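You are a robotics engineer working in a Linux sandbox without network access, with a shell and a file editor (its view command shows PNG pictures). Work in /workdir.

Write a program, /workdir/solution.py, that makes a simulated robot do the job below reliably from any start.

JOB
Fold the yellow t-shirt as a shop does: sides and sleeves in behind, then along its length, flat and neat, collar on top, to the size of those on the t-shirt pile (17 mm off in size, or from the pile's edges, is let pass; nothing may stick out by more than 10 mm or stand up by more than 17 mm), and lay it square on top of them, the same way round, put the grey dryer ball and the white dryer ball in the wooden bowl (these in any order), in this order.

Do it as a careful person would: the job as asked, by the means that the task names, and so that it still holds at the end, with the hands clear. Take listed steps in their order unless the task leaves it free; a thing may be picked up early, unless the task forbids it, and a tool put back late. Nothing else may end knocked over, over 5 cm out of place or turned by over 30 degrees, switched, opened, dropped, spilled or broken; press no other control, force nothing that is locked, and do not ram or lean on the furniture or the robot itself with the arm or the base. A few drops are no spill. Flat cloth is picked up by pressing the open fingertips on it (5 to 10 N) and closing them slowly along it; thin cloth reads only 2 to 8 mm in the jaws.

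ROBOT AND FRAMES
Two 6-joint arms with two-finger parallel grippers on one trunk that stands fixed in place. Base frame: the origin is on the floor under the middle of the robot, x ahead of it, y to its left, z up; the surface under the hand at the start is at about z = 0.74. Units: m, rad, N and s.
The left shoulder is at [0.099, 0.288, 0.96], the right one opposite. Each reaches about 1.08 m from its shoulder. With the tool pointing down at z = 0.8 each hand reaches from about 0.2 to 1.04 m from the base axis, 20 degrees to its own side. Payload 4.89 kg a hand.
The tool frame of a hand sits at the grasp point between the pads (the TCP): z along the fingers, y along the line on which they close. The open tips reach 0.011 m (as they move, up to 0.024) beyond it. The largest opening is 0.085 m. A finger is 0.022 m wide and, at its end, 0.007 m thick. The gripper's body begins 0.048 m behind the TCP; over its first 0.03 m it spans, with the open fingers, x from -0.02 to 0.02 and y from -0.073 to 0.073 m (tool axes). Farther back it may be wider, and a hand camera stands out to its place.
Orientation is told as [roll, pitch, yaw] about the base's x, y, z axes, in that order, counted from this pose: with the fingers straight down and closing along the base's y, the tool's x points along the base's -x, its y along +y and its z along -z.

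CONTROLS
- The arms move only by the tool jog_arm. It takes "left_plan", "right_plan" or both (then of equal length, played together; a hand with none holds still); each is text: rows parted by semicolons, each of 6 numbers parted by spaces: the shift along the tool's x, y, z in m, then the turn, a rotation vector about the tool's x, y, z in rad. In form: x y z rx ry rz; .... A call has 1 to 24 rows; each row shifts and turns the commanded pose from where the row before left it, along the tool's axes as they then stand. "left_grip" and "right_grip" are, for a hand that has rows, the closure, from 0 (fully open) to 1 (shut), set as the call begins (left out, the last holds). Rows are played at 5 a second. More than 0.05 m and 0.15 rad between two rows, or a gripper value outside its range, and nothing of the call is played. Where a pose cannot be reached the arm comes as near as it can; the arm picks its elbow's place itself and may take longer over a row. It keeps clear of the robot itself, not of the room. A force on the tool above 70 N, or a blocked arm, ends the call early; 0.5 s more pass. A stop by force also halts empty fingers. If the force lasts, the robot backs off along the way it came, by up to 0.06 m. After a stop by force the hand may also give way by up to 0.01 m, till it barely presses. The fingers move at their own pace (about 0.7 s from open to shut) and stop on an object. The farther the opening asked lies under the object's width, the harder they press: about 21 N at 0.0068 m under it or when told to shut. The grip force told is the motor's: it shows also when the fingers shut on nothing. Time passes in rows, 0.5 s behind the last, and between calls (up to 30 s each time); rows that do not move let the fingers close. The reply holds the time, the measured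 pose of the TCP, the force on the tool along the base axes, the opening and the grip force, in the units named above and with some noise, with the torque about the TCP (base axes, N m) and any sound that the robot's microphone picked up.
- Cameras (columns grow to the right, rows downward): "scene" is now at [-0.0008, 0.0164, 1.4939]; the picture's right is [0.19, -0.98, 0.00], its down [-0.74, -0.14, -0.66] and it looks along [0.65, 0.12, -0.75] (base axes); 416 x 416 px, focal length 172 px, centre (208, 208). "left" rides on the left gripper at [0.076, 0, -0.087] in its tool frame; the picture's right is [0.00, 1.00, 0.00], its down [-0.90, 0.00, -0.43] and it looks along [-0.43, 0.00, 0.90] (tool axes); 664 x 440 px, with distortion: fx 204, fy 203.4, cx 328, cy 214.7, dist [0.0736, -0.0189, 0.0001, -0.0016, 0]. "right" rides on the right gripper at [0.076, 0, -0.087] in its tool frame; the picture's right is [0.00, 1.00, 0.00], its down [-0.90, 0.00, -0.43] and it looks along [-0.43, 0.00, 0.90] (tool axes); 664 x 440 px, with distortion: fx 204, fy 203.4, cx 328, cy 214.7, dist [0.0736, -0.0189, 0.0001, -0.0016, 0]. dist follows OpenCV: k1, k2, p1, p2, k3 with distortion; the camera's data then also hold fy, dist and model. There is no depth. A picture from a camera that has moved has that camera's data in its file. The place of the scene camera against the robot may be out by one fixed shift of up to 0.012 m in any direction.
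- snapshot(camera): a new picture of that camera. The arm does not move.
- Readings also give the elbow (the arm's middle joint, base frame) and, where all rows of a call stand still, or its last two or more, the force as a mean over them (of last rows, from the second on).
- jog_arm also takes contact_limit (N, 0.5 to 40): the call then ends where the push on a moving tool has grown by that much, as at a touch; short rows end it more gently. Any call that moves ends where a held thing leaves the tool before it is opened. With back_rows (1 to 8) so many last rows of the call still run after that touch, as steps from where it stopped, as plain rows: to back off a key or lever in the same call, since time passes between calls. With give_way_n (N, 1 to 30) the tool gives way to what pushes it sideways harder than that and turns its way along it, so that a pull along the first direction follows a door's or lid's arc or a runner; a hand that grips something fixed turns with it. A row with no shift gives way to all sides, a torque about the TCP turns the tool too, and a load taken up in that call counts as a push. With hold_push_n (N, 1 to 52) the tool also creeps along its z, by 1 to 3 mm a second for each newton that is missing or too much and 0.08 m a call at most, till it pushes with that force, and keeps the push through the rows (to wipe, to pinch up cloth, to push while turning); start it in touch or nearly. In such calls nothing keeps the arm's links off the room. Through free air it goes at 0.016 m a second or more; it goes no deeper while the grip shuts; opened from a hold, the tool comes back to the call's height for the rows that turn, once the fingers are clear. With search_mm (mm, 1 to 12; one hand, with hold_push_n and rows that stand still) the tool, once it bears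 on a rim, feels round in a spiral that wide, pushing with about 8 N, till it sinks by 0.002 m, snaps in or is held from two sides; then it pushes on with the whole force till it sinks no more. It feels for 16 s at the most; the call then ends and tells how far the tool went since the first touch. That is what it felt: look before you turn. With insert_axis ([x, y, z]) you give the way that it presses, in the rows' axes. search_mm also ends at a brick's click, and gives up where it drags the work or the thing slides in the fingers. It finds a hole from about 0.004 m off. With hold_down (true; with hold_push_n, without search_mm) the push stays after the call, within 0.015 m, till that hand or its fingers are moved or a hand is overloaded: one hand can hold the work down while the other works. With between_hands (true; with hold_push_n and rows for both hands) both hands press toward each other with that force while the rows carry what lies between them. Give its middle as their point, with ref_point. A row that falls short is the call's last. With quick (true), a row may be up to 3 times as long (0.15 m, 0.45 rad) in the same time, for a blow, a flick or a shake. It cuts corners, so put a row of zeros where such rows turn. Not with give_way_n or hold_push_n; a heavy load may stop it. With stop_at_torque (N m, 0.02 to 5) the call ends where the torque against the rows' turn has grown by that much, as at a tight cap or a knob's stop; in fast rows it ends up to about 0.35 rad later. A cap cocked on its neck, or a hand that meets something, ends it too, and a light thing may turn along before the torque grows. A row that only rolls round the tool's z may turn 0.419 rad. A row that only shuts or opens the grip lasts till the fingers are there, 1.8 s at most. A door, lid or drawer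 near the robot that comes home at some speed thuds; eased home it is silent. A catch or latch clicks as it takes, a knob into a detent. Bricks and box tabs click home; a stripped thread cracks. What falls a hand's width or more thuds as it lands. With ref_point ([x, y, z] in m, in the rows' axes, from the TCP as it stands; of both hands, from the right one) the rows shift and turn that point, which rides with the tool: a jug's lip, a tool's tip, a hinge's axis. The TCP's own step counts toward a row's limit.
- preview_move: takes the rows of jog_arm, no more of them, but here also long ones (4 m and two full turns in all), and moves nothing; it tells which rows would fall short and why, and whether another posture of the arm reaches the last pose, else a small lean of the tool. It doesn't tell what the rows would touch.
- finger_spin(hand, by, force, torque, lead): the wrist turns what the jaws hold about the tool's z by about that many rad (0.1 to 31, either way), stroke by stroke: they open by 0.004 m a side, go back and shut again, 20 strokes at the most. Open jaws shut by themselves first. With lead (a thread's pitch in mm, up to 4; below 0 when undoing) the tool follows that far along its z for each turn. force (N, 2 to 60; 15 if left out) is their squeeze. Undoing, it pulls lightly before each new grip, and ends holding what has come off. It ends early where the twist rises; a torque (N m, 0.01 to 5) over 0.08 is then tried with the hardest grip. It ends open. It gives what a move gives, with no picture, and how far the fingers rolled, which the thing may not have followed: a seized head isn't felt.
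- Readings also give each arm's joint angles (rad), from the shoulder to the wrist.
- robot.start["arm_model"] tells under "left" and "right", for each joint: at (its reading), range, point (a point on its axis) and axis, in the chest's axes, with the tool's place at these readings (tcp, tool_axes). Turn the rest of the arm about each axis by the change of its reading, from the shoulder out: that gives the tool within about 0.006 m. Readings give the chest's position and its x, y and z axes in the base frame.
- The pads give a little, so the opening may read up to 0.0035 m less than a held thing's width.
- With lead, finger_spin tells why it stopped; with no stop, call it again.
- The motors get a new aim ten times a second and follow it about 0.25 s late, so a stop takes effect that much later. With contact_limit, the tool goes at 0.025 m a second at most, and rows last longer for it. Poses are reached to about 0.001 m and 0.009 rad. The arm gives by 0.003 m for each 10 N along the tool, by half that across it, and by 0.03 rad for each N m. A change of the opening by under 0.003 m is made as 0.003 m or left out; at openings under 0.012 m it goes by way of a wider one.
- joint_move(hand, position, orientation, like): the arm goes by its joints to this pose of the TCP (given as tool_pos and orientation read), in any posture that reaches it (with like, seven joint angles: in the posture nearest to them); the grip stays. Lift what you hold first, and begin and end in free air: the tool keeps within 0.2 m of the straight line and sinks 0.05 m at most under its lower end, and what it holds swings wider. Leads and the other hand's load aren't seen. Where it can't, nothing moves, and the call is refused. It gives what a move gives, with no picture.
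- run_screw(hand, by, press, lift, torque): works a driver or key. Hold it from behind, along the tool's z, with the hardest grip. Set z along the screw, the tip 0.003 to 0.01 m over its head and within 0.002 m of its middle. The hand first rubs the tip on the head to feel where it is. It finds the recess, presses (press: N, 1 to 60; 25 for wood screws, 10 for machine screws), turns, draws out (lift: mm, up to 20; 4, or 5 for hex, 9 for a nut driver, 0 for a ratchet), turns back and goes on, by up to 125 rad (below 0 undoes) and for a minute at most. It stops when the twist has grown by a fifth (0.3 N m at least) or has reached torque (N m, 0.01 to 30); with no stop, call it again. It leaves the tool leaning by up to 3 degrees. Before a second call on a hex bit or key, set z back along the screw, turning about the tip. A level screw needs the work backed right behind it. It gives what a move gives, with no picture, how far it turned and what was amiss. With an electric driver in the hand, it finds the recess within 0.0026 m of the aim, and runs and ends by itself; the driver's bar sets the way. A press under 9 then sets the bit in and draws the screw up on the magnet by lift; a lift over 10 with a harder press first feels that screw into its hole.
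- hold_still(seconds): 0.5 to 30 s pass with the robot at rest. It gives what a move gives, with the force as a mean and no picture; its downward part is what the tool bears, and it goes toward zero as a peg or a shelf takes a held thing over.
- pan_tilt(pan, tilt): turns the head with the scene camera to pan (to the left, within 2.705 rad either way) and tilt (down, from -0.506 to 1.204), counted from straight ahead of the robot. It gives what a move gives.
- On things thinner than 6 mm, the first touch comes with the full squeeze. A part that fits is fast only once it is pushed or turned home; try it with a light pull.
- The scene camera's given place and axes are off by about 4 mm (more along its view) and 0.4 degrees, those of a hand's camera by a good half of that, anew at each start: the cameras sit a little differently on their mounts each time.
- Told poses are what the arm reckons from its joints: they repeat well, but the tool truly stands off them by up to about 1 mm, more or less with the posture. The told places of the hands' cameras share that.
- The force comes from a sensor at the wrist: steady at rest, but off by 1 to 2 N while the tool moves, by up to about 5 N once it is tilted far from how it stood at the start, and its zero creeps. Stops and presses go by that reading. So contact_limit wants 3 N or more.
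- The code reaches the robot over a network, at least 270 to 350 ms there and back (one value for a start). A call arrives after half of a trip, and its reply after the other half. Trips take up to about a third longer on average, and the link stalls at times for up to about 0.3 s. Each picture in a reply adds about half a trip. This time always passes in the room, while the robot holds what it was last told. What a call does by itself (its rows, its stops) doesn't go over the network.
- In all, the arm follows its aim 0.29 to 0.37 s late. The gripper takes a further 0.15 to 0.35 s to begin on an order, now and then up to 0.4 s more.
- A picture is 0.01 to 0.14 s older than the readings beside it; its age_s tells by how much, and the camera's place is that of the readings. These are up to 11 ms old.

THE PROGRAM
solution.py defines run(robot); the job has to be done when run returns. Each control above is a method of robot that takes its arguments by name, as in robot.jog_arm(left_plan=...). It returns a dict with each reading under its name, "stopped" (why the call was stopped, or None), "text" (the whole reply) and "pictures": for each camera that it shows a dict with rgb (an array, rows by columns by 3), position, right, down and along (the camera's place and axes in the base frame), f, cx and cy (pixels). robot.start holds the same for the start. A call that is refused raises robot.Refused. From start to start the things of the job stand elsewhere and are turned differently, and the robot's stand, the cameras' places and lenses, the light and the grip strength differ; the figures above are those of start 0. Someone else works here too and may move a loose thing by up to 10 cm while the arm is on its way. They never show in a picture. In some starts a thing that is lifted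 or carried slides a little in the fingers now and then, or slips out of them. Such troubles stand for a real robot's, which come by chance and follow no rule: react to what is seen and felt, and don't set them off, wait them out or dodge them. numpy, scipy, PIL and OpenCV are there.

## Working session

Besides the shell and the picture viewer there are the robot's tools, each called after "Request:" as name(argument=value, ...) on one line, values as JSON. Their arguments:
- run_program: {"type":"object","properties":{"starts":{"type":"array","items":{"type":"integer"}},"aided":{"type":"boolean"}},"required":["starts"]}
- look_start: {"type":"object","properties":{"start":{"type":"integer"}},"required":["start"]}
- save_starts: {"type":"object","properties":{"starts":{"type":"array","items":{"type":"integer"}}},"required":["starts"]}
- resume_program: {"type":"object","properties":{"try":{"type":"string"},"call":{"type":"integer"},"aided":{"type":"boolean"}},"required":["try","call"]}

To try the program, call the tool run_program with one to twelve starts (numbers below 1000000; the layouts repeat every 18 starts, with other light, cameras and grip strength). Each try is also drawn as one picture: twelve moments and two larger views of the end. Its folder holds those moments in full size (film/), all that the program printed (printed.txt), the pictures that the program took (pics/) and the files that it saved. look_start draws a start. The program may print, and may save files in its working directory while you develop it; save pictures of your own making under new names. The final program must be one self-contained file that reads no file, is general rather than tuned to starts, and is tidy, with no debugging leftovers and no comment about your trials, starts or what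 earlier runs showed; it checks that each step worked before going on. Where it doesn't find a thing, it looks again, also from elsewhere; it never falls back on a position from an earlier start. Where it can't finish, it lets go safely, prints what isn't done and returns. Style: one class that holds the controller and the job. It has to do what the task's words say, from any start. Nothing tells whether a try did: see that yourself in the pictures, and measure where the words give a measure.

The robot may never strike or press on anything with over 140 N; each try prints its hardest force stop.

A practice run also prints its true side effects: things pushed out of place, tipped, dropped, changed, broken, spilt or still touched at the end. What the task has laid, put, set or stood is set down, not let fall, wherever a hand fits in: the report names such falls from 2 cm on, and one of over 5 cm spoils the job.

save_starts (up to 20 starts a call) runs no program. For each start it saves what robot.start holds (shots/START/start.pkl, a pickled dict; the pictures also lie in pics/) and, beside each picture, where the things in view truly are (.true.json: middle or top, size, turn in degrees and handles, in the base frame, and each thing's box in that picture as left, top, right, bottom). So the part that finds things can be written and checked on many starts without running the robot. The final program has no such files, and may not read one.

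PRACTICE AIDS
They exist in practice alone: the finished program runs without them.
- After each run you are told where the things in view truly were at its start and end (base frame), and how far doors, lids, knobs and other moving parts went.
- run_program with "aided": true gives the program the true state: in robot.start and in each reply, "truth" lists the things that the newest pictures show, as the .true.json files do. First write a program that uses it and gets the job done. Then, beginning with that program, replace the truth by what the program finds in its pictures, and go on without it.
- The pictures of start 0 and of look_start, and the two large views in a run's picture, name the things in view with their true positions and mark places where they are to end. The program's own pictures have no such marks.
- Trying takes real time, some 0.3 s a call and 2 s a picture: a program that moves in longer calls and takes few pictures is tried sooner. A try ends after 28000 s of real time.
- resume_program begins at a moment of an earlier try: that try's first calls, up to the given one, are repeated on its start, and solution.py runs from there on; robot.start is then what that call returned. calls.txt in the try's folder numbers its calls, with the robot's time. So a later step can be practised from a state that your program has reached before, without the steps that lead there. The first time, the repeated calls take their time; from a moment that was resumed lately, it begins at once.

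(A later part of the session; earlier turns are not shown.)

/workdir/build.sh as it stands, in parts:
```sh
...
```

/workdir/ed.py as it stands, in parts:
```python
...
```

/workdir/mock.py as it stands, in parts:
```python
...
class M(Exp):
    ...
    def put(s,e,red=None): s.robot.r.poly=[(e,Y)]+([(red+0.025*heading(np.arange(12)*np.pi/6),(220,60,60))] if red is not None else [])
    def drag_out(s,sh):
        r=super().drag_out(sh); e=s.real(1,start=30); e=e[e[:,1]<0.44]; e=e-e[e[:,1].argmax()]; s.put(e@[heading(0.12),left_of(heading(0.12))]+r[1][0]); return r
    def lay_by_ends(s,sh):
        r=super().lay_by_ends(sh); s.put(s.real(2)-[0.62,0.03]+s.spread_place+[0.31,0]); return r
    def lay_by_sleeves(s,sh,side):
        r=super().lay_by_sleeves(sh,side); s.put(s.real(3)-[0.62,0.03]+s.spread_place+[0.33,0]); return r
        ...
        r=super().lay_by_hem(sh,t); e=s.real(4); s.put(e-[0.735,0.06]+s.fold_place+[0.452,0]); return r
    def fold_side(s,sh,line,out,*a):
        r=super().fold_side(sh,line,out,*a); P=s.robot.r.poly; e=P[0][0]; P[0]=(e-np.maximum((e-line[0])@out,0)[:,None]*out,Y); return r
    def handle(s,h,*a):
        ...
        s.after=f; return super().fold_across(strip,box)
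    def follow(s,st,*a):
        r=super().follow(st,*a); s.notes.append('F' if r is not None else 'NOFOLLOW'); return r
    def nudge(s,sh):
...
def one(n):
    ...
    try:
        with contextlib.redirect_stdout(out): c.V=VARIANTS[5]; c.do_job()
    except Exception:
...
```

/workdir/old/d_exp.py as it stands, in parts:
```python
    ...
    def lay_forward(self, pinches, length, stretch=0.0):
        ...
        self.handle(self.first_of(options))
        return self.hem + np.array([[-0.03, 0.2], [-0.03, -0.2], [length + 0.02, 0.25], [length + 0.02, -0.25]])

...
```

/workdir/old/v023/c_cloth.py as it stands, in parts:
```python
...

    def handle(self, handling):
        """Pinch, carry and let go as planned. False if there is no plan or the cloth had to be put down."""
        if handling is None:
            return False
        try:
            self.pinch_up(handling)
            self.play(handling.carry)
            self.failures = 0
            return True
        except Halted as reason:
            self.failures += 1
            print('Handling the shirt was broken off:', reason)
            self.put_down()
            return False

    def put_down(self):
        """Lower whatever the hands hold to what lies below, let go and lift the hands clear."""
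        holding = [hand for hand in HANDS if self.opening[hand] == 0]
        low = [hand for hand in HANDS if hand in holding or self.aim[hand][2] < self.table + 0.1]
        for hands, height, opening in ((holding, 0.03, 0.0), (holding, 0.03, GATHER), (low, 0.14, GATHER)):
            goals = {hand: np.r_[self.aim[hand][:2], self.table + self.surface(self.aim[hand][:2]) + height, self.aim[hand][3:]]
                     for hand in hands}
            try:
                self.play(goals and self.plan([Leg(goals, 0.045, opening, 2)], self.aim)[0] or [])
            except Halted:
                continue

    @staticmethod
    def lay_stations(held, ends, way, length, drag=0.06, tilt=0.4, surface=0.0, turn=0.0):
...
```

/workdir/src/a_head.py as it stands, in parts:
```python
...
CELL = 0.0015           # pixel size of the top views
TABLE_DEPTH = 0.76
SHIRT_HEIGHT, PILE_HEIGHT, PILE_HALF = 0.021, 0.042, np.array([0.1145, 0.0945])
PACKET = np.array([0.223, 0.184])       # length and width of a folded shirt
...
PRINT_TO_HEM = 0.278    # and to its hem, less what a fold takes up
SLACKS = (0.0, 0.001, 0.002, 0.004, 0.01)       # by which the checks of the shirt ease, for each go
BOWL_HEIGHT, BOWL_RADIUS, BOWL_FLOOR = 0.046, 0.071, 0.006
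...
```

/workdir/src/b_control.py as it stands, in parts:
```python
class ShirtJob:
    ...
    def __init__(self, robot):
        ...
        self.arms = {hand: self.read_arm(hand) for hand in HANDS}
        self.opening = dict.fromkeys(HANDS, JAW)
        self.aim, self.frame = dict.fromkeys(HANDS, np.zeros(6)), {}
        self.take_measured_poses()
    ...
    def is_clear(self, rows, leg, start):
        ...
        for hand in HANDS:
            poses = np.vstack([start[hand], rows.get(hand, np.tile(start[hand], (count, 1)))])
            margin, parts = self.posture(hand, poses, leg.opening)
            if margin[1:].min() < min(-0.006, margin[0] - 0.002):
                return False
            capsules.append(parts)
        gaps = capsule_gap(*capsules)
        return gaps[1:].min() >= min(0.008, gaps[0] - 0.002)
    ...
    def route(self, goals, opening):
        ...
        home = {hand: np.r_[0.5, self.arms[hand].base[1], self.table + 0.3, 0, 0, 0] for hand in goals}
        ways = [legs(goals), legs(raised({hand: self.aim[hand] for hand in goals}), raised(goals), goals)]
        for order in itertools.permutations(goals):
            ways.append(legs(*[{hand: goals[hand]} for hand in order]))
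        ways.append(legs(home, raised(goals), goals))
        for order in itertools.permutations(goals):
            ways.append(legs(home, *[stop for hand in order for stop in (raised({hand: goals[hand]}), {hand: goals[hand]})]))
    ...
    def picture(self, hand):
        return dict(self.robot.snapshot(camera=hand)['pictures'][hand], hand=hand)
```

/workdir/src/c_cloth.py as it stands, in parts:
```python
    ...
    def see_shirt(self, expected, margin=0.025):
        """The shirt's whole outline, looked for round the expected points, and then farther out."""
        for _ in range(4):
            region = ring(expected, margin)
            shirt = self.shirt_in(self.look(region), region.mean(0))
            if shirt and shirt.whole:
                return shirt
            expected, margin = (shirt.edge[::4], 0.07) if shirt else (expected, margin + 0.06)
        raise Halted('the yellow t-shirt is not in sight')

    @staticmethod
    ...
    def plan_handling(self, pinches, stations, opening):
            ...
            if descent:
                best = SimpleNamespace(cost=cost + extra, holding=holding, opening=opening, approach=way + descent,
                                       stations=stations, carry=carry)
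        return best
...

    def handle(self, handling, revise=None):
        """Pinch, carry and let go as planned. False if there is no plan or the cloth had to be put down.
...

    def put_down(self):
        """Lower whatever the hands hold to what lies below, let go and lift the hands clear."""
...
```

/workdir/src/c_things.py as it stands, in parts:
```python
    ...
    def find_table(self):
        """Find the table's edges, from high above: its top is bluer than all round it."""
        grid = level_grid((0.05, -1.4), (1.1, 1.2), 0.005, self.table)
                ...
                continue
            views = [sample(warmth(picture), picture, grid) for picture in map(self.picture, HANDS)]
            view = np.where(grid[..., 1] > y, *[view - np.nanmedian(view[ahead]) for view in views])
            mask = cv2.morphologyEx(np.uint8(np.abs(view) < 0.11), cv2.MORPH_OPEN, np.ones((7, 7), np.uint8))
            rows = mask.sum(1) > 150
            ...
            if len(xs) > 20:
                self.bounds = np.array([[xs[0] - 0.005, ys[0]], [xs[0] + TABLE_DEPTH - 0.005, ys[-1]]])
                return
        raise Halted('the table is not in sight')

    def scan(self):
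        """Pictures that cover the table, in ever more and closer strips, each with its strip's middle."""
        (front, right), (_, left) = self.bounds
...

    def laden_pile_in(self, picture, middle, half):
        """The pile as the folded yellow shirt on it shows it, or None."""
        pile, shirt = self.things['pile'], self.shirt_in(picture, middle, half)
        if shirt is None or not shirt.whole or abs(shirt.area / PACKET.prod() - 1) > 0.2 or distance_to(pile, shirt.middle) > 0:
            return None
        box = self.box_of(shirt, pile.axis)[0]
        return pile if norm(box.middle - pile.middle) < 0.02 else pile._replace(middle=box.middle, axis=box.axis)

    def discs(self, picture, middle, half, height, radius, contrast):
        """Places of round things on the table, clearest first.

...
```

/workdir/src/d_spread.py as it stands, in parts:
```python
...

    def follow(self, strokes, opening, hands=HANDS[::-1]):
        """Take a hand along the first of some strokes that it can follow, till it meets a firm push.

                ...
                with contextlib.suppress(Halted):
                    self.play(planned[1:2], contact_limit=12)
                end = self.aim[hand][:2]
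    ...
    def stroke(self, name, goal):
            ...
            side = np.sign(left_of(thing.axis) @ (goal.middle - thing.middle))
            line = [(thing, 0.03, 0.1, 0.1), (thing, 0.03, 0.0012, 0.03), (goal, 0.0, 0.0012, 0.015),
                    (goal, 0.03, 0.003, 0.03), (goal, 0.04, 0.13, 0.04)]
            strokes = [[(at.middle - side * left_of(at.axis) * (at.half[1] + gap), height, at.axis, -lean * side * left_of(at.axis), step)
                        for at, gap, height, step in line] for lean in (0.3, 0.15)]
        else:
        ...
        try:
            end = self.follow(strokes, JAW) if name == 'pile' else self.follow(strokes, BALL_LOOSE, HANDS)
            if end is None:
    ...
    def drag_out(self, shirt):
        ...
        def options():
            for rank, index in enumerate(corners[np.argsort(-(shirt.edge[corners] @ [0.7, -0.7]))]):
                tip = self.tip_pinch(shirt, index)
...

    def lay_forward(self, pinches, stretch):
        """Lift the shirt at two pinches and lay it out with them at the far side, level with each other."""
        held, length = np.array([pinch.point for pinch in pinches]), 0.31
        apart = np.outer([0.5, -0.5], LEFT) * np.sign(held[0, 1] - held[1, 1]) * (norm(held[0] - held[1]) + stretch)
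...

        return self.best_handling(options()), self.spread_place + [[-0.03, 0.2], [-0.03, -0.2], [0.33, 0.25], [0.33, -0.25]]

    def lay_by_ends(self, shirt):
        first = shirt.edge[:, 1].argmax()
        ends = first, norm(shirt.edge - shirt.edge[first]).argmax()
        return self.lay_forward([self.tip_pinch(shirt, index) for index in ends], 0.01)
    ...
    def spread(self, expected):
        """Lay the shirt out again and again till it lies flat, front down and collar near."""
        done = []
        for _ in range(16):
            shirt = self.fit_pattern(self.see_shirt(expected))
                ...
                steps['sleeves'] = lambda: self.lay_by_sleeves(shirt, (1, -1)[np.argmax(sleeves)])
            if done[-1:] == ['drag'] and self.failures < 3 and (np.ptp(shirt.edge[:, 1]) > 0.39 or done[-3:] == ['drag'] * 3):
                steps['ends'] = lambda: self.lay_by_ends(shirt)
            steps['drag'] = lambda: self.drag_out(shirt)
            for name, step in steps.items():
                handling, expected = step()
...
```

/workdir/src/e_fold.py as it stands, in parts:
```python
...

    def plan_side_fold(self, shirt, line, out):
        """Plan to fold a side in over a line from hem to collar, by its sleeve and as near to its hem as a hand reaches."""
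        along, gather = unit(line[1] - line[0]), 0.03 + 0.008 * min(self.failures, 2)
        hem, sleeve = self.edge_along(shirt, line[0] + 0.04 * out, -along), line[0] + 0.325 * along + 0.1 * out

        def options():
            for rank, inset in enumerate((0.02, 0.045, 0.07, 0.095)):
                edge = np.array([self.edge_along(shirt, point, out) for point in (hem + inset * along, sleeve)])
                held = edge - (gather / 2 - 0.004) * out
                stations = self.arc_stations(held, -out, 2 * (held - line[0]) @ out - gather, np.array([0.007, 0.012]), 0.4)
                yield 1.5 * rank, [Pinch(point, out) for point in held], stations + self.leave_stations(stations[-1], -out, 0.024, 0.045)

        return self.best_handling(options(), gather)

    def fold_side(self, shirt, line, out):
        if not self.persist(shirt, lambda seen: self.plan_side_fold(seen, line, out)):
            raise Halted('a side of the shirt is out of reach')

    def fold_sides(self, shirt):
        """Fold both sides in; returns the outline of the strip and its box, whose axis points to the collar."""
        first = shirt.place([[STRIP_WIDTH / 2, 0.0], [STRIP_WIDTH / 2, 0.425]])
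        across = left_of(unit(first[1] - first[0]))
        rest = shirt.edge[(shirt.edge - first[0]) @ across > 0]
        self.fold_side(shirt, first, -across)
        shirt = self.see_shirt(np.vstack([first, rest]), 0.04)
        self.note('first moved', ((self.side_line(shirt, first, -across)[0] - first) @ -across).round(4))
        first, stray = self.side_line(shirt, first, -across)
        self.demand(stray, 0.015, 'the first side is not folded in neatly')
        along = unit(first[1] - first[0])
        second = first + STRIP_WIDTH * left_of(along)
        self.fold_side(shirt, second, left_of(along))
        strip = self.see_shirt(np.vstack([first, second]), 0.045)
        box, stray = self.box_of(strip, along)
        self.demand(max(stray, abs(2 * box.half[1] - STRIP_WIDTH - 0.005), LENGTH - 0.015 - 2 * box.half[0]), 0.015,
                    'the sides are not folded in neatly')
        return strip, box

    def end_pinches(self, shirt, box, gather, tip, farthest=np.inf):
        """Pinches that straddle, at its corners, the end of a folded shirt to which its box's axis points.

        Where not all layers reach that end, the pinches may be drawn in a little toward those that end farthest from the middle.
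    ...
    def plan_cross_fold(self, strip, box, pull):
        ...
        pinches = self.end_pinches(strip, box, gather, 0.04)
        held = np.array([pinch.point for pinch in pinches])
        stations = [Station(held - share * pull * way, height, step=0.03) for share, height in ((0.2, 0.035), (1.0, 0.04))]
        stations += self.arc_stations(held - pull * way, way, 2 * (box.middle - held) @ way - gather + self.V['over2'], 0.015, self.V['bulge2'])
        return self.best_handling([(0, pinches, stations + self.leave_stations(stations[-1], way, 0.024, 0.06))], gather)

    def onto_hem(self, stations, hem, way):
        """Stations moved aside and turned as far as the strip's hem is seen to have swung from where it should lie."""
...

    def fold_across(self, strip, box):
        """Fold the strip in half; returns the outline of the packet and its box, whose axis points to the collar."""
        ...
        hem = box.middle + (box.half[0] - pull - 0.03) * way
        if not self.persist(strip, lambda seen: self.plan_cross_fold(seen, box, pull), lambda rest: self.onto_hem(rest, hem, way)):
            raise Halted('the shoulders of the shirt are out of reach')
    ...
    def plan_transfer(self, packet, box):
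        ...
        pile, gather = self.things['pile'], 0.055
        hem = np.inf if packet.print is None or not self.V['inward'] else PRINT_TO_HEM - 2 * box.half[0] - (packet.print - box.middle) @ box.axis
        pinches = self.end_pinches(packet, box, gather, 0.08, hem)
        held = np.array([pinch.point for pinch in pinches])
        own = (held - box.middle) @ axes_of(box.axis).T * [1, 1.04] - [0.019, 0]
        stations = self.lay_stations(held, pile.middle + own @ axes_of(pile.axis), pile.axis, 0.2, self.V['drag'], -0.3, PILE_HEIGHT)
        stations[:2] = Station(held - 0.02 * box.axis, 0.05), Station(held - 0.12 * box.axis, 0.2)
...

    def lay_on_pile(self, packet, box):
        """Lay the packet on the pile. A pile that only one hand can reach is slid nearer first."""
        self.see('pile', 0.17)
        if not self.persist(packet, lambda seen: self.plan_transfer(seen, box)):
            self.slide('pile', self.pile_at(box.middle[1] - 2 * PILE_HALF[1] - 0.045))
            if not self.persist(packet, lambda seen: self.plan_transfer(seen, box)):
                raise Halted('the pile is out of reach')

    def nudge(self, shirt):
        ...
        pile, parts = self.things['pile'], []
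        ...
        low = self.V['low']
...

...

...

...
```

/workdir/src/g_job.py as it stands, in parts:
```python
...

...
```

```bash
cd /workdir; export OMP_NUM_THREADS=1 OPENBLAS_NUM_THREADS=1; cat > e1.py <<'E'
from ed import *
A,B,T,C,D,F,G,J=['src/'+n+'.py' for n in 'a_head b_control c_things c_cloth d_spread e_fold f_balls g_job'.split()]
# colour balance
sub(A,"TABLE_DEPTH = 0.76\n","TABLE_DEPTH, TABLE_TINT = 0.76, np.array([0.92, 1.0, 1.06])\n")
sub(B,"        self.opening = dict.fromkeys(HANDS, JAW)\n","        self.opening, self.balance = dict.fromkeys(HANDS, JAW), dict.fromkeys(HANDS, np.ones(3))\n")
sub(B,"""        return dict(self.robot.snapshot(camera=hand)['pictures'][hand], hand=hand)""",
"""        return self.balanced(dict(self.robot.snapshot(camera=hand)['pictures'][hand], hand=hand))

    def balanced(self, picture):
        return dict(picture, rgb=np.uint8(np.clip(picture['rgb'] * self.balance[picture['hand']] + 0.5, 0, 255)))""")
sub(T,'''"""Find the table's edges, from high above: its top is bluer than all round it."""''',
 '''"""Find the table's edges, from high above: its top is bluer than all round it. Its tint balances the cameras' colours."""''')
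sub(T,"""            views = [sample(warmth(picture), picture, grid) for picture in map(self.picture, HANDS)]
            view = np.where(grid[..., 1] > y, *[view - np.nanmedian(view[ahead]) for view in views])
""","""            pictures = [self.picture(hand) for hand in HANDS]
            views = [sample(warmth(picture), picture, grid) for picture in pictures]
            view = np.where(grid[..., 1] > y, *[view - np.nanmedian(view[ahead]) for view in views])
""")
sub(T,"""ys[-1]]])
                return
""","""ys[-1]]])
                for hand, picture in zip(HANDS, pictures):
                    colour = np.nanmedian([sample(field, picture, grid)[mask > 0] for field in cv2.split(picture['rgb'])], 1)
                    self.balance[hand] = TABLE_TINT * colour[1] / colour
                return
""")
sub(B,"""        return self.balanced(dict(self.robot.snapshot(camera=hand)['pictures'][hand], hand=hand))

    def balanced(self, picture):
        return dict(picture, rgb=np.uint8(np.clip(picture['rgb'] * self.balance[picture['hand']] + 0.5, 0, 255)))""",
"""        picture = self.robot.snapshot(camera=hand)['pictures'][hand]
        return dict(picture, hand=hand, rgb=np.uint8(np.clip(picture['rgb'] * self.balance[hand] + 0.5, 0, 255)))""")
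# routes
sub(B,"""            poses = np.vstack([start[hand], rows.get(hand, np.tile(start[hand], (count, 1)))])
            margin, parts = self.posture(hand, poses, leg.opening)
            if margin[1:].min() < min(-0.006, margin[0] - 0.002):
                return False
            capsules.append(parts)
""","""            poses = np.vstack([start[hand], rows.get(hand, np.tile(start[hand], (count, 1)))])
            margin, parts = self.posture(hand, np.vstack([poses, (poses[1:] + poses[:-1]) / 2]), leg.opening)
            if margin[1:count + 1].min() < min(-0.006, margin[0] - 0.002):
                return False
            capsules.append(parts)
""")
sub(B,"""        ways = [legs(goals), legs(raised({hand: self.aim[hand] for hand in goals}), raised(goals), goals)]
        for order in itertools.permutations(goals):
            ways.append(legs(*[{hand: goals[hand]} for hand in order]))
        ways.append(legs(home, raised(goals), goals))
""","""        together = [legs(goals), legs(raised({hand: self.aim[hand] for hand in goals}), raised(goals), goals)]
        in_turn = [legs(*[{hand: goals[hand]} for hand in order]) for order in itertools.permutations(goals)]
        ways = (in_turn + together if self.failures else together + in_turn) + [legs(home, raised(goals), goals)]
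""")
# handling without revision
between(C,"    def handle(self","    def put_down",'''    def handle(self, handling):
        """Pinch, carry and let go as planned. False if the cloth had to be put down."""
        try:
            self.pinch_up(handling)
            self.play(handling.carry)
            self.failures = 0
            return True
        except Halted as reason:
            self.failures += 1
            print('Handling the shirt was broken off:', reason)
            self.put_down()
            return False

    def persist(self, shirt, plan):
        """Handle the shirt as planned from its outline, and anew after a failure that has left it as it lay.

        False if there is no plan.
        """
        for _ in range(3):
            handling = plan(shirt)
            if handling is None or self.handle(handling):
                return handling is not None
            before, shirt = shirt, self.see_shirt(shirt.edge[::6])
            if cKDTree(before.edge).query(shirt.edge)[0].max() > 0.03:
                break
        raise Halted('the shirt slipped from the fingers')

''')
sub(C,"""                best = SimpleNamespace(cost=cost + extra, holding=holding, opening=opening, approach=way + descent,
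                                       stations=stations, carry=carry)""","""                best = SimpleNamespace(cost=cost + extra, holding=holding, opening=opening, approach=way + descent, carry=carry)""")
between(F,"    def onto_hem","    def fold_across","")
sub(F,", lambda rest: self.onto_hem(rest, hem, way))",")")
# side folds
between(F,"    def plan_side_fold","    def end_pinches",'''    def plan_side_fold(self, shirt, line, out):
        """Plan to fold a side in over a line from hem to collar, by its sleeve and as near to its hem as a hand reaches.

        After a failure the fingers gather more cloth, and deeper in the sleeve.
        """
        along, gather = unit(line[1] - line[0]), 0.038 if self.failures else 0.03
        hem, sleeve = self.edge_along(shirt, line[0] + 0.04 * out, -along), line[0] + 0.325 * along + 0.1 * out

        def options():
            for rank, inset in enumerate((0.02, 0.045, 0.07, 0.095)):
                edge = np.array([self.edge_along(shirt, point, out) for point in (hem + inset * along, sleeve)])
                held = edge - np.outer(gather / 2 - 0.004 + np.array([0, self.V['inset'] + 0.008 * min(self.failures, 2)]), out)
                stations = self.arc_stations(held, -out, 2 * (held - line[0]) @ out - gather, np.array([0.007, 0.012]), 0.4)
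                yield 1.5 * rank, [Pinch(point, out) for point in held], stations + self.leave_stations(stations[-1], -out, 0.024, 0.045)

        return self.best_handling(options(), gather)

    def fold_side(self, shirt, line_in, out):
        """Fold a side in over the line that line_in finds for the shirt's outline."""
        if not self.persist(shirt, lambda seen: self.plan_side_fold(seen, line_in(seen), out)):
            raise Halted('a side of the shirt is out of reach')

    def fold_sides(self, shirt):
        """Fold both sides in; returns the outline of the strip and its box, whose axis points to the collar."""
        first = shirt.place([[STRIP_WIDTH / 2, 0.0], [STRIP_WIDTH / 2, 0.425]])
        across = left_of(unit(first[1] - first[0]))
        rest = shirt.edge[(shirt.edge - first[0]) @ across > 0]
        self.fold_side(shirt, lambda seen: first, -across)
        shirt = self.see_shirt(np.vstack([first, rest]), 0.04)
        self.note('first moved', ((self.side_line(shirt, first, -across)[0] - first) @ -across).round(4))
        first, stray = self.side_line(shirt, first, -across)
        self.demand(stray, 0.015, 'the first side is not folded in neatly')
        along = unit(first[1] - first[0])
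        across = left_of(along)
        self.fold_side(shirt, lambda seen: self.side_line(seen, first, -across)[0] + STRIP_WIDTH * across, across)
        strip = self.see_shirt(np.vstack([first, first + STRIP_WIDTH * across]), 0.045)
        box, stray = self.box_of(strip, along)
        self.demand(max(stray, abs(2 * box.half[1] - STRIP_WIDTH - 0.005), LENGTH - 0.015 - 2 * box.half[0]), 0.015,
                    'the sides are not folded in neatly')
        return strip, box

''')
sub(F,"- gather + self.V['over2'], 0.015, self.V['bulge2'])","- gather + 0.008, 0.015, 0.65)")
sub(F,"packet.print is None or not self.V['inward'] else","packet.print is None else")
sub(F,"pile.axis, 0.2, self.V['drag'], -0.3","pile.axis, 0.2, 0.04, -0.3")
E
python3 e1.py; sed -n '/def drag_out/,/def lay_by_hem/p' src/d_spread.py | head -5
```

```text
    def drag_out(self, shirt):
        """Lift the shirt by a tip of its outline and lay it out long across the work place."""
        corners = self.corners(shirt.edge)[0]
        end, way = np.array([max(self.bounds[0, 0] + 0.18, 0.4), self.spread_place[1] + 0.3]), unit([-0.12, 1])
```

```bash
cd /workdir; export OMP_NUM_THREADS=1 OPENBLAS_NUM_THREADS=1; cat > e2.py <<'E'
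from ed import *
A,B,T,C,D,F,G,J=['src/'+n+'.py' for n in 'a_head b_control c_things c_cloth d_spread e_fold f_balls g_job'.split()]
sub(D,'''    def drag_out(self, shirt):
        """Lift the shirt by a tip of its outline and lay it out long across the work place."""''','''    def drag_out(self, shirt, toward):
        """Lift the shirt by the tip of its outline that lies farthest in a direction, and lay it out long across the work place."""''')
sub(D,"shirt.edge[corners] @ [0.7, -0.7]","shirt.edge[corners] @ toward")
sub(D,"def lay_forward(self, pinches, stretch):","def lay_forward(self, pinches, stretch, length=0.31):")
sub(D,"held, length = np.array([pinch.point for pinch in pinches]), 0.31","held = np.array([pinch.point for pinch in pinches])")
sub(D,"[0.33, 0.25], [0.33, -0.25]]","[length + 0.02, 0.25], [length + 0.02, -0.25]]")
sub(D,"    def lay_by_ends(self, shirt):\n",'''    def lay_by_ends(self, shirt):
        """Lay the shirt out by the two ends of its outline."""
''')
sub(D,"    def lay_by_sleeves(",'''    def lay_by_tips(self, shirt):
        """Lay the shirt out by the tip that hung lowest and the nearer one of the two by which it hung."""
        corners = self.corners(shirt.edge)[0]
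        lowest, held = corners[shirt.edge[corners, 0].argmin()], (shirt.edge @ [[0.6, 0.6], [0.8, -0.8]]).argmax(0)
        apart = norm(shirt.edge[held] - shirt.edge[lowest])
        return self.lay_forward([self.tip_pinch(shirt, index) for index in (lowest, held[np.argmin(apart + (apart < 0.2))])], 0.01, 0.42)

    def lay_by_sleeves(''')
sub(D,"""            if done[-1:] == ['drag'] and self.failures < 3 and (np.ptp(shirt.edge[:, 1]) > 0.39 or done[-3:] == ['drag'] * 3):
                steps['ends'] = lambda: self.lay_by_ends(shirt)
            steps['drag'] = lambda: self.drag_out(shirt)
""","""            if done[-1] in ('ends', 'sleeves', 'tips') and self.failures < 2 and shirt.area > 0.05 and done[-2:] != ['tips'] * 2:
                steps['tips'] = lambda: self.lay_by_tips(shirt)
            if done[-1] == 'drag' and self.failures < 3 and (np.ptp(shirt.edge[:, 1]) > 0.39 or done[-3:] == ['drag'] * 3):
                steps['ends'] = lambda: self.lay_by_ends(shirt)
            steps['drag'] = lambda: self.drag_out(shirt, AHEAD - LEFT if done[-1] in (None, 'drag') else -AHEAD)
""")
sub(D,"        done = []\n","        done = [None]\n")
# pushing
sub(D,"def follow(self, strokes, opening, hands=HANDS[::-1]):\n        \"\"\"Take a hand along the first of some strokes that it can follow, till it meets a firm push.",
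      "def follow(self, strokes, opening, hands=HANDS[::-1], **options):\n        \"\"\"Take a hand along the first of some strokes that it can follow, as far as it gets.")
sub(D,"self.play(planned[1:2], contact_limit=12)","self.play(planned[1:2], **options)")
sub(D,"(goal, 0.0, 0.0012, 0.015),","(goal, 0.0, 0.0012, self.V['push']),")
sub(D,"for lean in (0.3, 0.15)]","for lean in (0.25, 0.15)]")
sub(D,"self.follow(strokes, BALL_LOOSE, HANDS)","self.follow(strokes, BALL_LOOSE, HANDS, contact_limit=12)")
sub(D,"""        for _ in range(4):
            with contextlib.suppress(Halted):
                self.see(name, 0.17 if name == 'pile' else 0.1)
            if (np.abs(goal.middle - self.things[name].middle) < [0.035, 0.02]).all():
                return
            self.stroke(name, goal)
        raise Halted('the %s could not be moved' % name)
""","""        for strokes_left in (4, 3, 2, 1, 0):
            with contextlib.suppress(Halted):
                self.see(name, 0.17 if name == 'pile' else 0.1)
            if (np.abs(goal.middle - self.things[name].middle) < [0.035, 0.025]).all():
                return
            if strokes_left:
                self.stroke(name, goal)
        raise Halted('the %s could not be moved' % name)
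""")
between(T,"    def laden_pile_in","    def discs",'''    def laden_pile_in(self, picture, middle, half):
        """The pile as the folded yellow shirt on it shows it, or None. Sideways, a small offset is put down to the shirt."""
        pile, shirt = self.things['pile'], self.shirt_in(picture, middle, half)
        if shirt is None or not shirt.whole or abs(shirt.area / PACKET.prod() - 1) > 0.2 or distance_to(pile, shirt.middle) > 0:
            return None
        box = self.box_of(shirt, pile.axis)[0]
        aside = (pile.middle - box.middle) @ left_of(box.axis)
        return pile._replace(middle=box.middle + aside * (abs(aside) < 0.025) * left_of(box.axis), axis=box.axis)

''')
between(F,"    def lay_on_pile","    def square_up",'''    def lay_on_pile(self, packet, box):
        """Lay the packet on the pile. A pile that only one hand can reach is slid nearer first, as little as will do."""
        self.see('pile', 0.17)
        for y in (-np.inf, -0.44, -0.36, -0.28):
            if y > self.things['pile'].middle[1] + 0.03:
                self.slide('pile', self.pile_at(min(y, box.middle[1] - 2 * PILE_HALF[1] - 0.045)))
            if self.persist(packet, lambda seen: self.plan_transfer(seen, box)):
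                return
        raise Halted('the pile is out of reach')

    def nudge(self, shirt):
        """Push in the side or the folded end of the shirt where it lies most off the pile. False if there is no need or no way."""
        pile, parts = self.things['pile'], []
        along = (shirt.edge - pile.middle) @ pile.axis
        spots = [(side * left_of(pile.axis), at, 0.03) for at in (along.min() + 0.035, along.max() - 0.06) for side in (1, -1)]
        for out, at, opening in spots + [(-pile.axis, 0.0, JAW)]:
            place = pile.middle + at * pile.axis
            outward, beside = axes_of(out) @ (shirt.edge - place).T
            outward = outward[np.abs(beside) < opening / 2 + 0.01]
            parts.append(((outward.max() + outward.min()) / 2, np.ptp(outward) / 2, out, place, opening))
        for off, half, out, place, opening in sorted(parts, key=lambda part: -part[0]):
            self.note('NUDGE off %.4f half %.4f' % (off, half), out.round(1), ((place - pile.middle) @ pile.axis).round(2))
            if off < 0.005:
                break
            line = [(off + 0.035, 0.09, 0.1), (off + 0.035, -0.003, 0.03), (0.009, -0.003, 0.015), (0.04, -0.001, 0.02), (0.045, 0.09, 0.04)]
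            if self.follow([[(place + (half + gap) * out, PILE_HEIGHT + height, left_of(out), lean * out, step) for gap, height, step in line]
                            for lean in (0.0, 0.15, -0.2, -0.35)], opening, contact_limit=12) is not None:
                return True
        return False

''')
sub(F,"for lean in LEANS[:37]], 0.0)","for lean in LEANS[:37]],\n                        0.0, contact_limit=12)")
sub(F,"height < self.V['pat']","height < 0.031")
between(J,"    def do_job",None,'''    def put_back(self, name, laden):
        self.slide(name, self.homes[name])
        if laden:
            self.square_up()

    def do_job(self):
        if self.keep_trying('finding the table', self.find_table, [()] * 2):
            self.keep_trying('folding the t-shirt onto the pile', self.fold_shirt, [[slack] for slack in SLACKS])
            for name in self.homes:
                self.keep_trying('putting the %s back' % name, self.put_back, [(name, name == 'pile')] * 2)
            if 'bowl' in self.things:
                self.things['pile'] = self.things['pile']._replace(top=self.table + PILE_HEIGHT + 2 * SHIRT_HEIGHT)
                self.keep_trying('putting the balls in the bowl', self.fill_bowl, [()] * 5)
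        self.keep_trying('taking the hands clear', self.park, [()] * 2)
''')
E
python3 e2.py
```

```text
(no output)
```

```bash
cd /workdir; export OMP_NUM_THREADS=1 OPENBLAS_NUM_THREADS=1; cat > e3.py <<'E'
from ed import *
A,B,T,C,D,F,G,J=['src/'+n+'.py' for n in 'a_head b_control c_things c_cloth d_spread e_fold f_balls g_job'.split()]
between(F,"    def nudge","    def square_up",'''    def nudge(self, shirt):
        """Push in the side or the folded end of the shirt where it lies most off the pile. False if there is no need or no way."""
        pile = self.things['pile']
        along = (shirt.edge - pile.middle) @ pile.axis
        parts = [(-(along.max() + along.min()) / 2, np.ptp(along) / 2, -pile.axis, pile.middle, JAW)]
        for at, out in itertools.product((along.min() + 0.035, along.max() - 0.06), np.outer([1, -1], left_of(pile.axis))):
            place = pile.middle + at * pile.axis
            edges = [(self.edge_along(shirt, place, way) - place) @ out for way in (out, -out)]
            parts.append((np.mean(edges), np.ptp(edges) / 2, out, place, 0.03))
        self.note('offs', np.round([part[0] for part in parts], 4))
        for off, half, out, place, opening in sorted(parts, key=lambda part: -part[0]):
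            line = [(off + 0.035, 0.09, 0.1), (off + 0.035, -0.003, 0.03), (0.009, -0.003, 0.015), (0.04, -0.001, 0.02), (0.045, 0.09, 0.04)]
            strokes = [[(place + (half + gap) * out, PILE_HEIGHT + height, left_of(out), lean * out, step) for gap, height, step in line]
                       for lean in (0.0, 0.15, -0.2, -0.35)]
            if 0.0055 < off < 0.04 and self.follow(strokes, opening, contact_limit=12) is not None:
                self.note('NUDGE off %.4f half %.4f' % (off, half), out.round(1), ((place - pile.middle) @ pile.axis).round(2))
                return True
        return False

''')
sub(F,"* [1, 1.04] - [0.019, 0]","* [1, 1.04] + [box.half[0] - PACKET[0] / 2 - 0.019, 0]")
between(J,"    def put_back",None,'''    def do_job(self):
        if self.keep_trying('finding the table', self.find_table, [()] * 2):
            folded = self.keep_trying('folding the t-shirt onto the pile', self.fold_shirt, [[slack] for slack in SLACKS])
            for name, home in self.homes.items():
                if self.keep_trying('putting the %s back' % name, self.slide, [(name, home)] * 2) and folded and name == 'pile':
                    self.keep_trying('squaring the t-shirt on the pile', self.square_up, [()] * 2)
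            if 'bowl' in self.things:
                self.things['pile'] = self.things['pile']._replace(top=self.table + PILE_HEIGHT + 2 * SHIRT_HEIGHT)
                self.keep_trying('putting the balls in the bowl', self.fill_bowl, [()] * 5)
        self.keep_trying('taking the hands clear', self.park, [()] * 2)
''')
sub(A,"SLACKS = (0.0, 0.001, 0.002, 0.004, 0.01) ","SLACKS = (0.0, 0.002, 0.004, 0.01) ")
E
python3 e3.py
cat > src/y_exp.py <<'E'

class Exp(Dev):
    cap = 640
    def demand(self, measure, limit, complaint):
        self.note('CHECK %.4f / %.4f %s' % (measure, limit + self.slack, complaint if measure > limit + self.slack else 'ok'))
        super().demand(measure, limit, complaint)
    def best_handling(self, *a):
        h = super().best_handling(*a); self.note('plan', h and (list(h.holding), round(h.cost, 2))); return h
    def see_shirt(self, *a): self.last_shirt = super().see_shirt(*a); self.note('SEEN'); return self.last_shirt
    def height_over_pile(self, *a): r = super().height_over_pile(*a); self.note('PAIRED'); return r
    def nudge(self, shirt):
        pile = self.things['pile']; seen = (shirt.edge - pile.middle) @ axes_of(pile.axis).T; beyond = np.array([seen.max(0), -seen.min(0)]) - PACKET / 2
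        self.note('beyond far,left / near,right', np.round(beyond, 4).tolist(), 'size', beyond.sum(0).round(4), 'pile', pile.middle.round(4), np.degrees(angle_of(pile.axis)).round(1))
        return super().nudge(shirt)
    def fold_across(self, *a):
        r = super().fold_across(*a)
        if self.V['redo'] and not self.slack: raise Halted('FORCED REDO')
        return r
    def job(self, start):
        self.V = VARIANTS.get(start, VARIANTS[STARTS[start % 12]]); self.note(self.V)
        self.do_job(); self.note('END', {h: b.round(3) for h, b in self.balance.items()})
STARTS = [115, 121, 133, 139, 113, 125, 143, 110, 109, 114, 119, 120]
VARIANTS = {s: dict(push=(0.015, 0.03)[i % 2], inset=(0.0, 0.008)[i % 3 != 0 and i >= 4], redo=i >= 10) for i, s in enumerate(STARTS)}
E
python3 - <<'E'
from ed import *
between('mock.py',"    def onto_hem","    def fold_across","")
sub('mock.py',"""    def drag_out(s,sh):
        r=super().drag_out(sh)""","""    def drag_out(s,sh,*a):
        r=super().drag_out(sh,*a)""")
sub('mock.py',"""    def fold_side(s,sh,line,out,*a):
        r=super().fold_side(sh,line,out,*a);""","""    def fold_side(s,sh,line_in,out,*a):
        r=super().fold_side(sh,line_in,out,*a); line=line_in(sh);""")
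sub('mock.py',"""    def follow(s,st,*a):
        r=super().follow(st,*a)""","""    def follow(s,st,*a,**k):
        r=super().follow(st,*a,**k)""")
sub('mock.py',"VARIANTS[5]","VARIANTS[STARTS[0]]")
E
./build.sh y_exp; python3 -c "
S=[115, 121, 133, 139, 113, 125, 143, 110, 109, 114, 119, 120]; print([s%18 for s in S])"; python3 mock.py "range(18)"; grep -l "ended early\|Not done" v/mock*.txt
```

```text
[7, 13, 7, 13, 5, 17, 17, 2, 1, 6, 11, 12]
0 [0.33 0.02] [0.31 0.06] t 309 cpu 7 pics 32 l0.01/0.1s lr0.03/0.1s rl0.03/0.7s rl-3.55/0.3s rl0.15/0.1s lr0.02/0.2s rl0.05/0.1s lr0.02/0.1s F F F F F balls [0.028 0.024] 
1 [0.3 0. ] [0.28 0.  ] t 284 cpu 7 pics 30 l0.01/0.1s lr0.03/0.1s rl0.03/0.9s rl-3.57/0.3s rl0.06/0.2s lr0.06/0.1s rl0.05/0.1s lr1.23/0.3s F F NOFOLLOW F F balls [0.028 0.024] 
2 [0.47 0.  ] [0.45 0.  ] t 312 cpu 6 pics 32 l0.14/0.1s lr0.03/0.1s rl0.03/0.3s rl-2.32/0.3s lr0.17/0.1s rl0.32/0.2s rl0.05/0.1s lr0.25/0.2s F F F F F balls [0.028 0.024] 
3 [ 0.3  -0.06] [ 0.28 -0.01] t 268 cpu 6 pics 29 l0.01/0.1s lr0.03/0.1s rl0.03/0.4s rl-3.57/0.3s rl0.05/0.2s lr0.07/0.1s rl0.05/0.1s lr0.86/0.2s F F NOFOLLOW F F balls [0.027 0.024] 
4 [0.43 0.  ] [0.41 0.  ] t 294 cpu 6 pics 31 l0.06/0.1s lr0.03/0.1s rl0.03/0.3s rl-3.01/0.2s lr0.10/0.1s rl0.19/0.2s rl0.05/0.1s lr0.37/0.2s F F F F F balls [0.028 0.024] 
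5 [0.51 0.01] [0.49 0.02] t 377 cpu 7 pics 39 F <pile -0.35> l0.16/0.1s lr0.10/0.2s rl0.11/0.3s rl-1.43/0.3s lr0.18/0.1s rl0.53/0.2s rl0.05/0.1s lr0.56/0.2s F F F F F F <pile -0.13> balls [0.028 0.023] 
6 [ 0.3  -0.05] [0.28 0.01] t 332 cpu 8 pics 36 l0.01/0.1s lr0.03/0.1s rl0.03/0.4s rl-3.57/0.3s rl0.07/0.2s lr0.05/0.1s rl0.05/0.1s FAIL/0.2s FAIL/0.2s FAIL/0.2s F <pile -0.28> lr0.20/0.2s F NOFOLLOW F NOFOLLOW F F F <pile -0.37> balls [0.028 0.024] 
7 [ 0.3  -0.16] [ 0.28 -0.08] t 325 cpu 7 pics 38 F <bowl 0.19> l0.23/0.2s lr0.03/0.1s rl0.02/0.5s rl-3.57/0.3s rl0.02/0.1s lr0.18/0.1s rl0.02/0.1s FAIL/0.1s F <pile -0.44> lr0.36/0.2s F F F F F F <bowl 0.04> F <pile -0.77> balls [0.027 0.025] 
8 [0.39 0.  ] [0.31 0.07] t 277 cpu 6 pics 30 l0.01/0.1s lr0.03/0.1s rl0.02/0.3s rl-3.55/0.3s lr0.16/0.1s lr0.02/0.2s rl0.05/0.1s lr0.02/0.1s F F F F F balls [0.027 0.024] 
9 [ 0.48 -0.04] [0.46 0.  ] t 312 cpu 6 pics 31 l0.15/0.1s lr0.05/0.2s rl0.05/0.3s rl-2.15/0.3s lr0.17/0.1s rl0.29/0.2s rl0.05/0.1s lr0.81/0.2s F F F F F balls [0.028 0.024] 
10 [0.43 0.  ] [0.41 0.  ] t 294 cpu 6 pics 31 l0.06/0.1s lr0.03/0.1s rl0.03/0.3s rl-3.01/0.2s lr0.10/0.1s rl0.19/0.2s rl0.05/0.1s lr0.49/0.2s F F F F F balls [0.029 0.023] 
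11 [0.43 0.  ] [0.41 0.  ] t 311 cpu 6 pics 32 l0.06/0.1s lr0.03/0.1s rl0.03/0.3s rl-3.01/0.2s lr0.10/0.1s rl0.19/0.2s rl0.05/0.1s lr0.05/0.1s F F F F F balls [0.027 0.024] 
12 [0.32 0.  ] [0.3 0. ] t 310 cpu 6 pics 32 l0.01/0.1s lr0.03/0.1s rl0.03/0.7s rl-3.57/0.3s rl0.06/0.2s lr0.06/0.1s rl0.05/0.1s lr0.03/0.1s F F F F F balls [0.028 0.024] 
13 [ 0.48 -0.16] [ 0.46 -0.08] t 334 cpu 7 pics 38 F <bowl 0.19> r0.43/0.2s lr0.15/0.2s rl0.14/0.8s rl-2.12/0.2s rl0.38/0.1s rl0.85/0.1s rl0.02/0.1s FAIL/0.1s F <pile -0.44> lr0.41/0.2s F F F F F F <bowl 0.02> F <pile -0.81> balls [0.028 0.024] 
14 [0.47 0.  ] [0.45 0.  ] t 312 cpu 6 pics 32 l0.13/0.2s lr0.03/0.1s rl0.03/0.3s rl-2.32/0.2s lr0.17/0.1s rl0.32/0.2s rl0.05/0.1s lr0.64/0.2s F F F F F balls [0.028 0.024] 
15 [0.35 0.  ] [0.3  0.06] t 310 cpu 6 pics 32 l0.01/0.1s lr0.03/0.1s rl0.03/0.4s rl-3.57/0.3s rl0.16/0.2s lr0.02/0.2s rl0.05/0.1s lr0.02/0.1s F F F F F balls [0.028 0.023] 
16 [0.41 0.  ] [0.36 0.06] t 310 cpu 6 pics 32 l0.02/0.1s lr0.03/0.1s rl0.03/0.3s rl-3.39/0.3s lr0.15/0.1s lr0.02/0.1s rl0.05/0.1s lr0.02/0.1s F F F F F balls [0.028 0.024] 
17 [0.57 0.07] [0.55 0.09] t 641 cpu 17 pics 58 l0.39/0.1s lr0.94/0.2s rl0.95/0.3s rl1.20/0.9s lr0.50/0.1s rl1.82/0.1s rl0.05/0.1s FAIL/0.0s FAIL/0.0s FAIL/0.0s F <pile -0.28> FAIL/0.0s l1.49/0.2s lr0.78/0.2s rl0.78/0.3s rl1.24/0.8s lr1.02/0.1s rl1.46/0.2s rl0.05/0.1s FAIL/0.0s FAIL/0.0s FAIL/0.0s FAIL/0.0s l1.07/0.2s lr0.78/0.2s rl0.78/0.3s rl1.24/0.9s lr1.02/0.1s rl1.46/0.2s rl0.05/0.1s FAIL/0.0s FAIL/0.0s FAIL/0.0s FAIL/0.0s l1.07/0.2s lr0.78/0.2s rl0.78/0.3s rl1.24/0.9s lr1.02/0.1s rl1.46/0.2s rl0.05/0.1s FAIL/0.0s FAIL/0.0s FAIL/0.0s FAIL/0.0s F <pile -0.33> balls [0.612 0.024]  File "<string>", line 1347, in <genexpr>   File "<string>", line 449, in reach   File "<string>",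 line 442, in travel   File "<string>", line 417, in play   File "<string>", line 1508, in jog TimeUp 
v/mock17.txt
```

```bash
cd /workdir; ls; wc -l src/*; cat build.sh
```

```text
__pycache__
arm.py
body.py
build.sh
cal.py
cast.py
cast2.py
chk.py
dbg.py
dbg2.py
dbg3.py
dbg4.py
e1.py
e2.py
e3.py
ed.py
endpics.py
fitdev.py
fits.py
gap.py
hdev.py
hdev2.py
hdev3.py
hdev4.py
hem.py
hue.py
inbowl.py
lastpics.py
layouts.py
lg.sh
lib.py
mock.py
mont.py
old
ortho.py
pairs.py
pics
redo.py
rel.py
runs
seen.py
seen2.py
shots
solution.py
src
st2.py
stages.py
start0
stereo.py
swing.py
t1.py
t2.py
t3.py
thingsdev.py
tint.py
tr.py
v
  192 src/a_head.py
  311 src/b_control.py
  222 src/c_cloth.py
  156 src/c_things.py
  208 src/d_spread.py
  216 src/e_fold.py
  123 src/f_balls.py
   61 src/g_job.py
   15 src/p_probe.py
    2 src/x_layouts.py
   39 src/y_base.py
   23 src/y_exp.py
   32 src/y_push.py
    4 src/z_run.py
 1604 total
#!/bin/bash
# build.sh [dev file]
cd /workdir/src
if [ -n "$1" ]; then tail="y_base.py $1.py"; else tail=z_run.py; fi
cat a_head.py b_control.py c_things.py c_cloth.py d_spread.py e_fold.py f_balls.py g_job.py $tail > ../solution.py
python3 -m py_compile ../solution.py
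```

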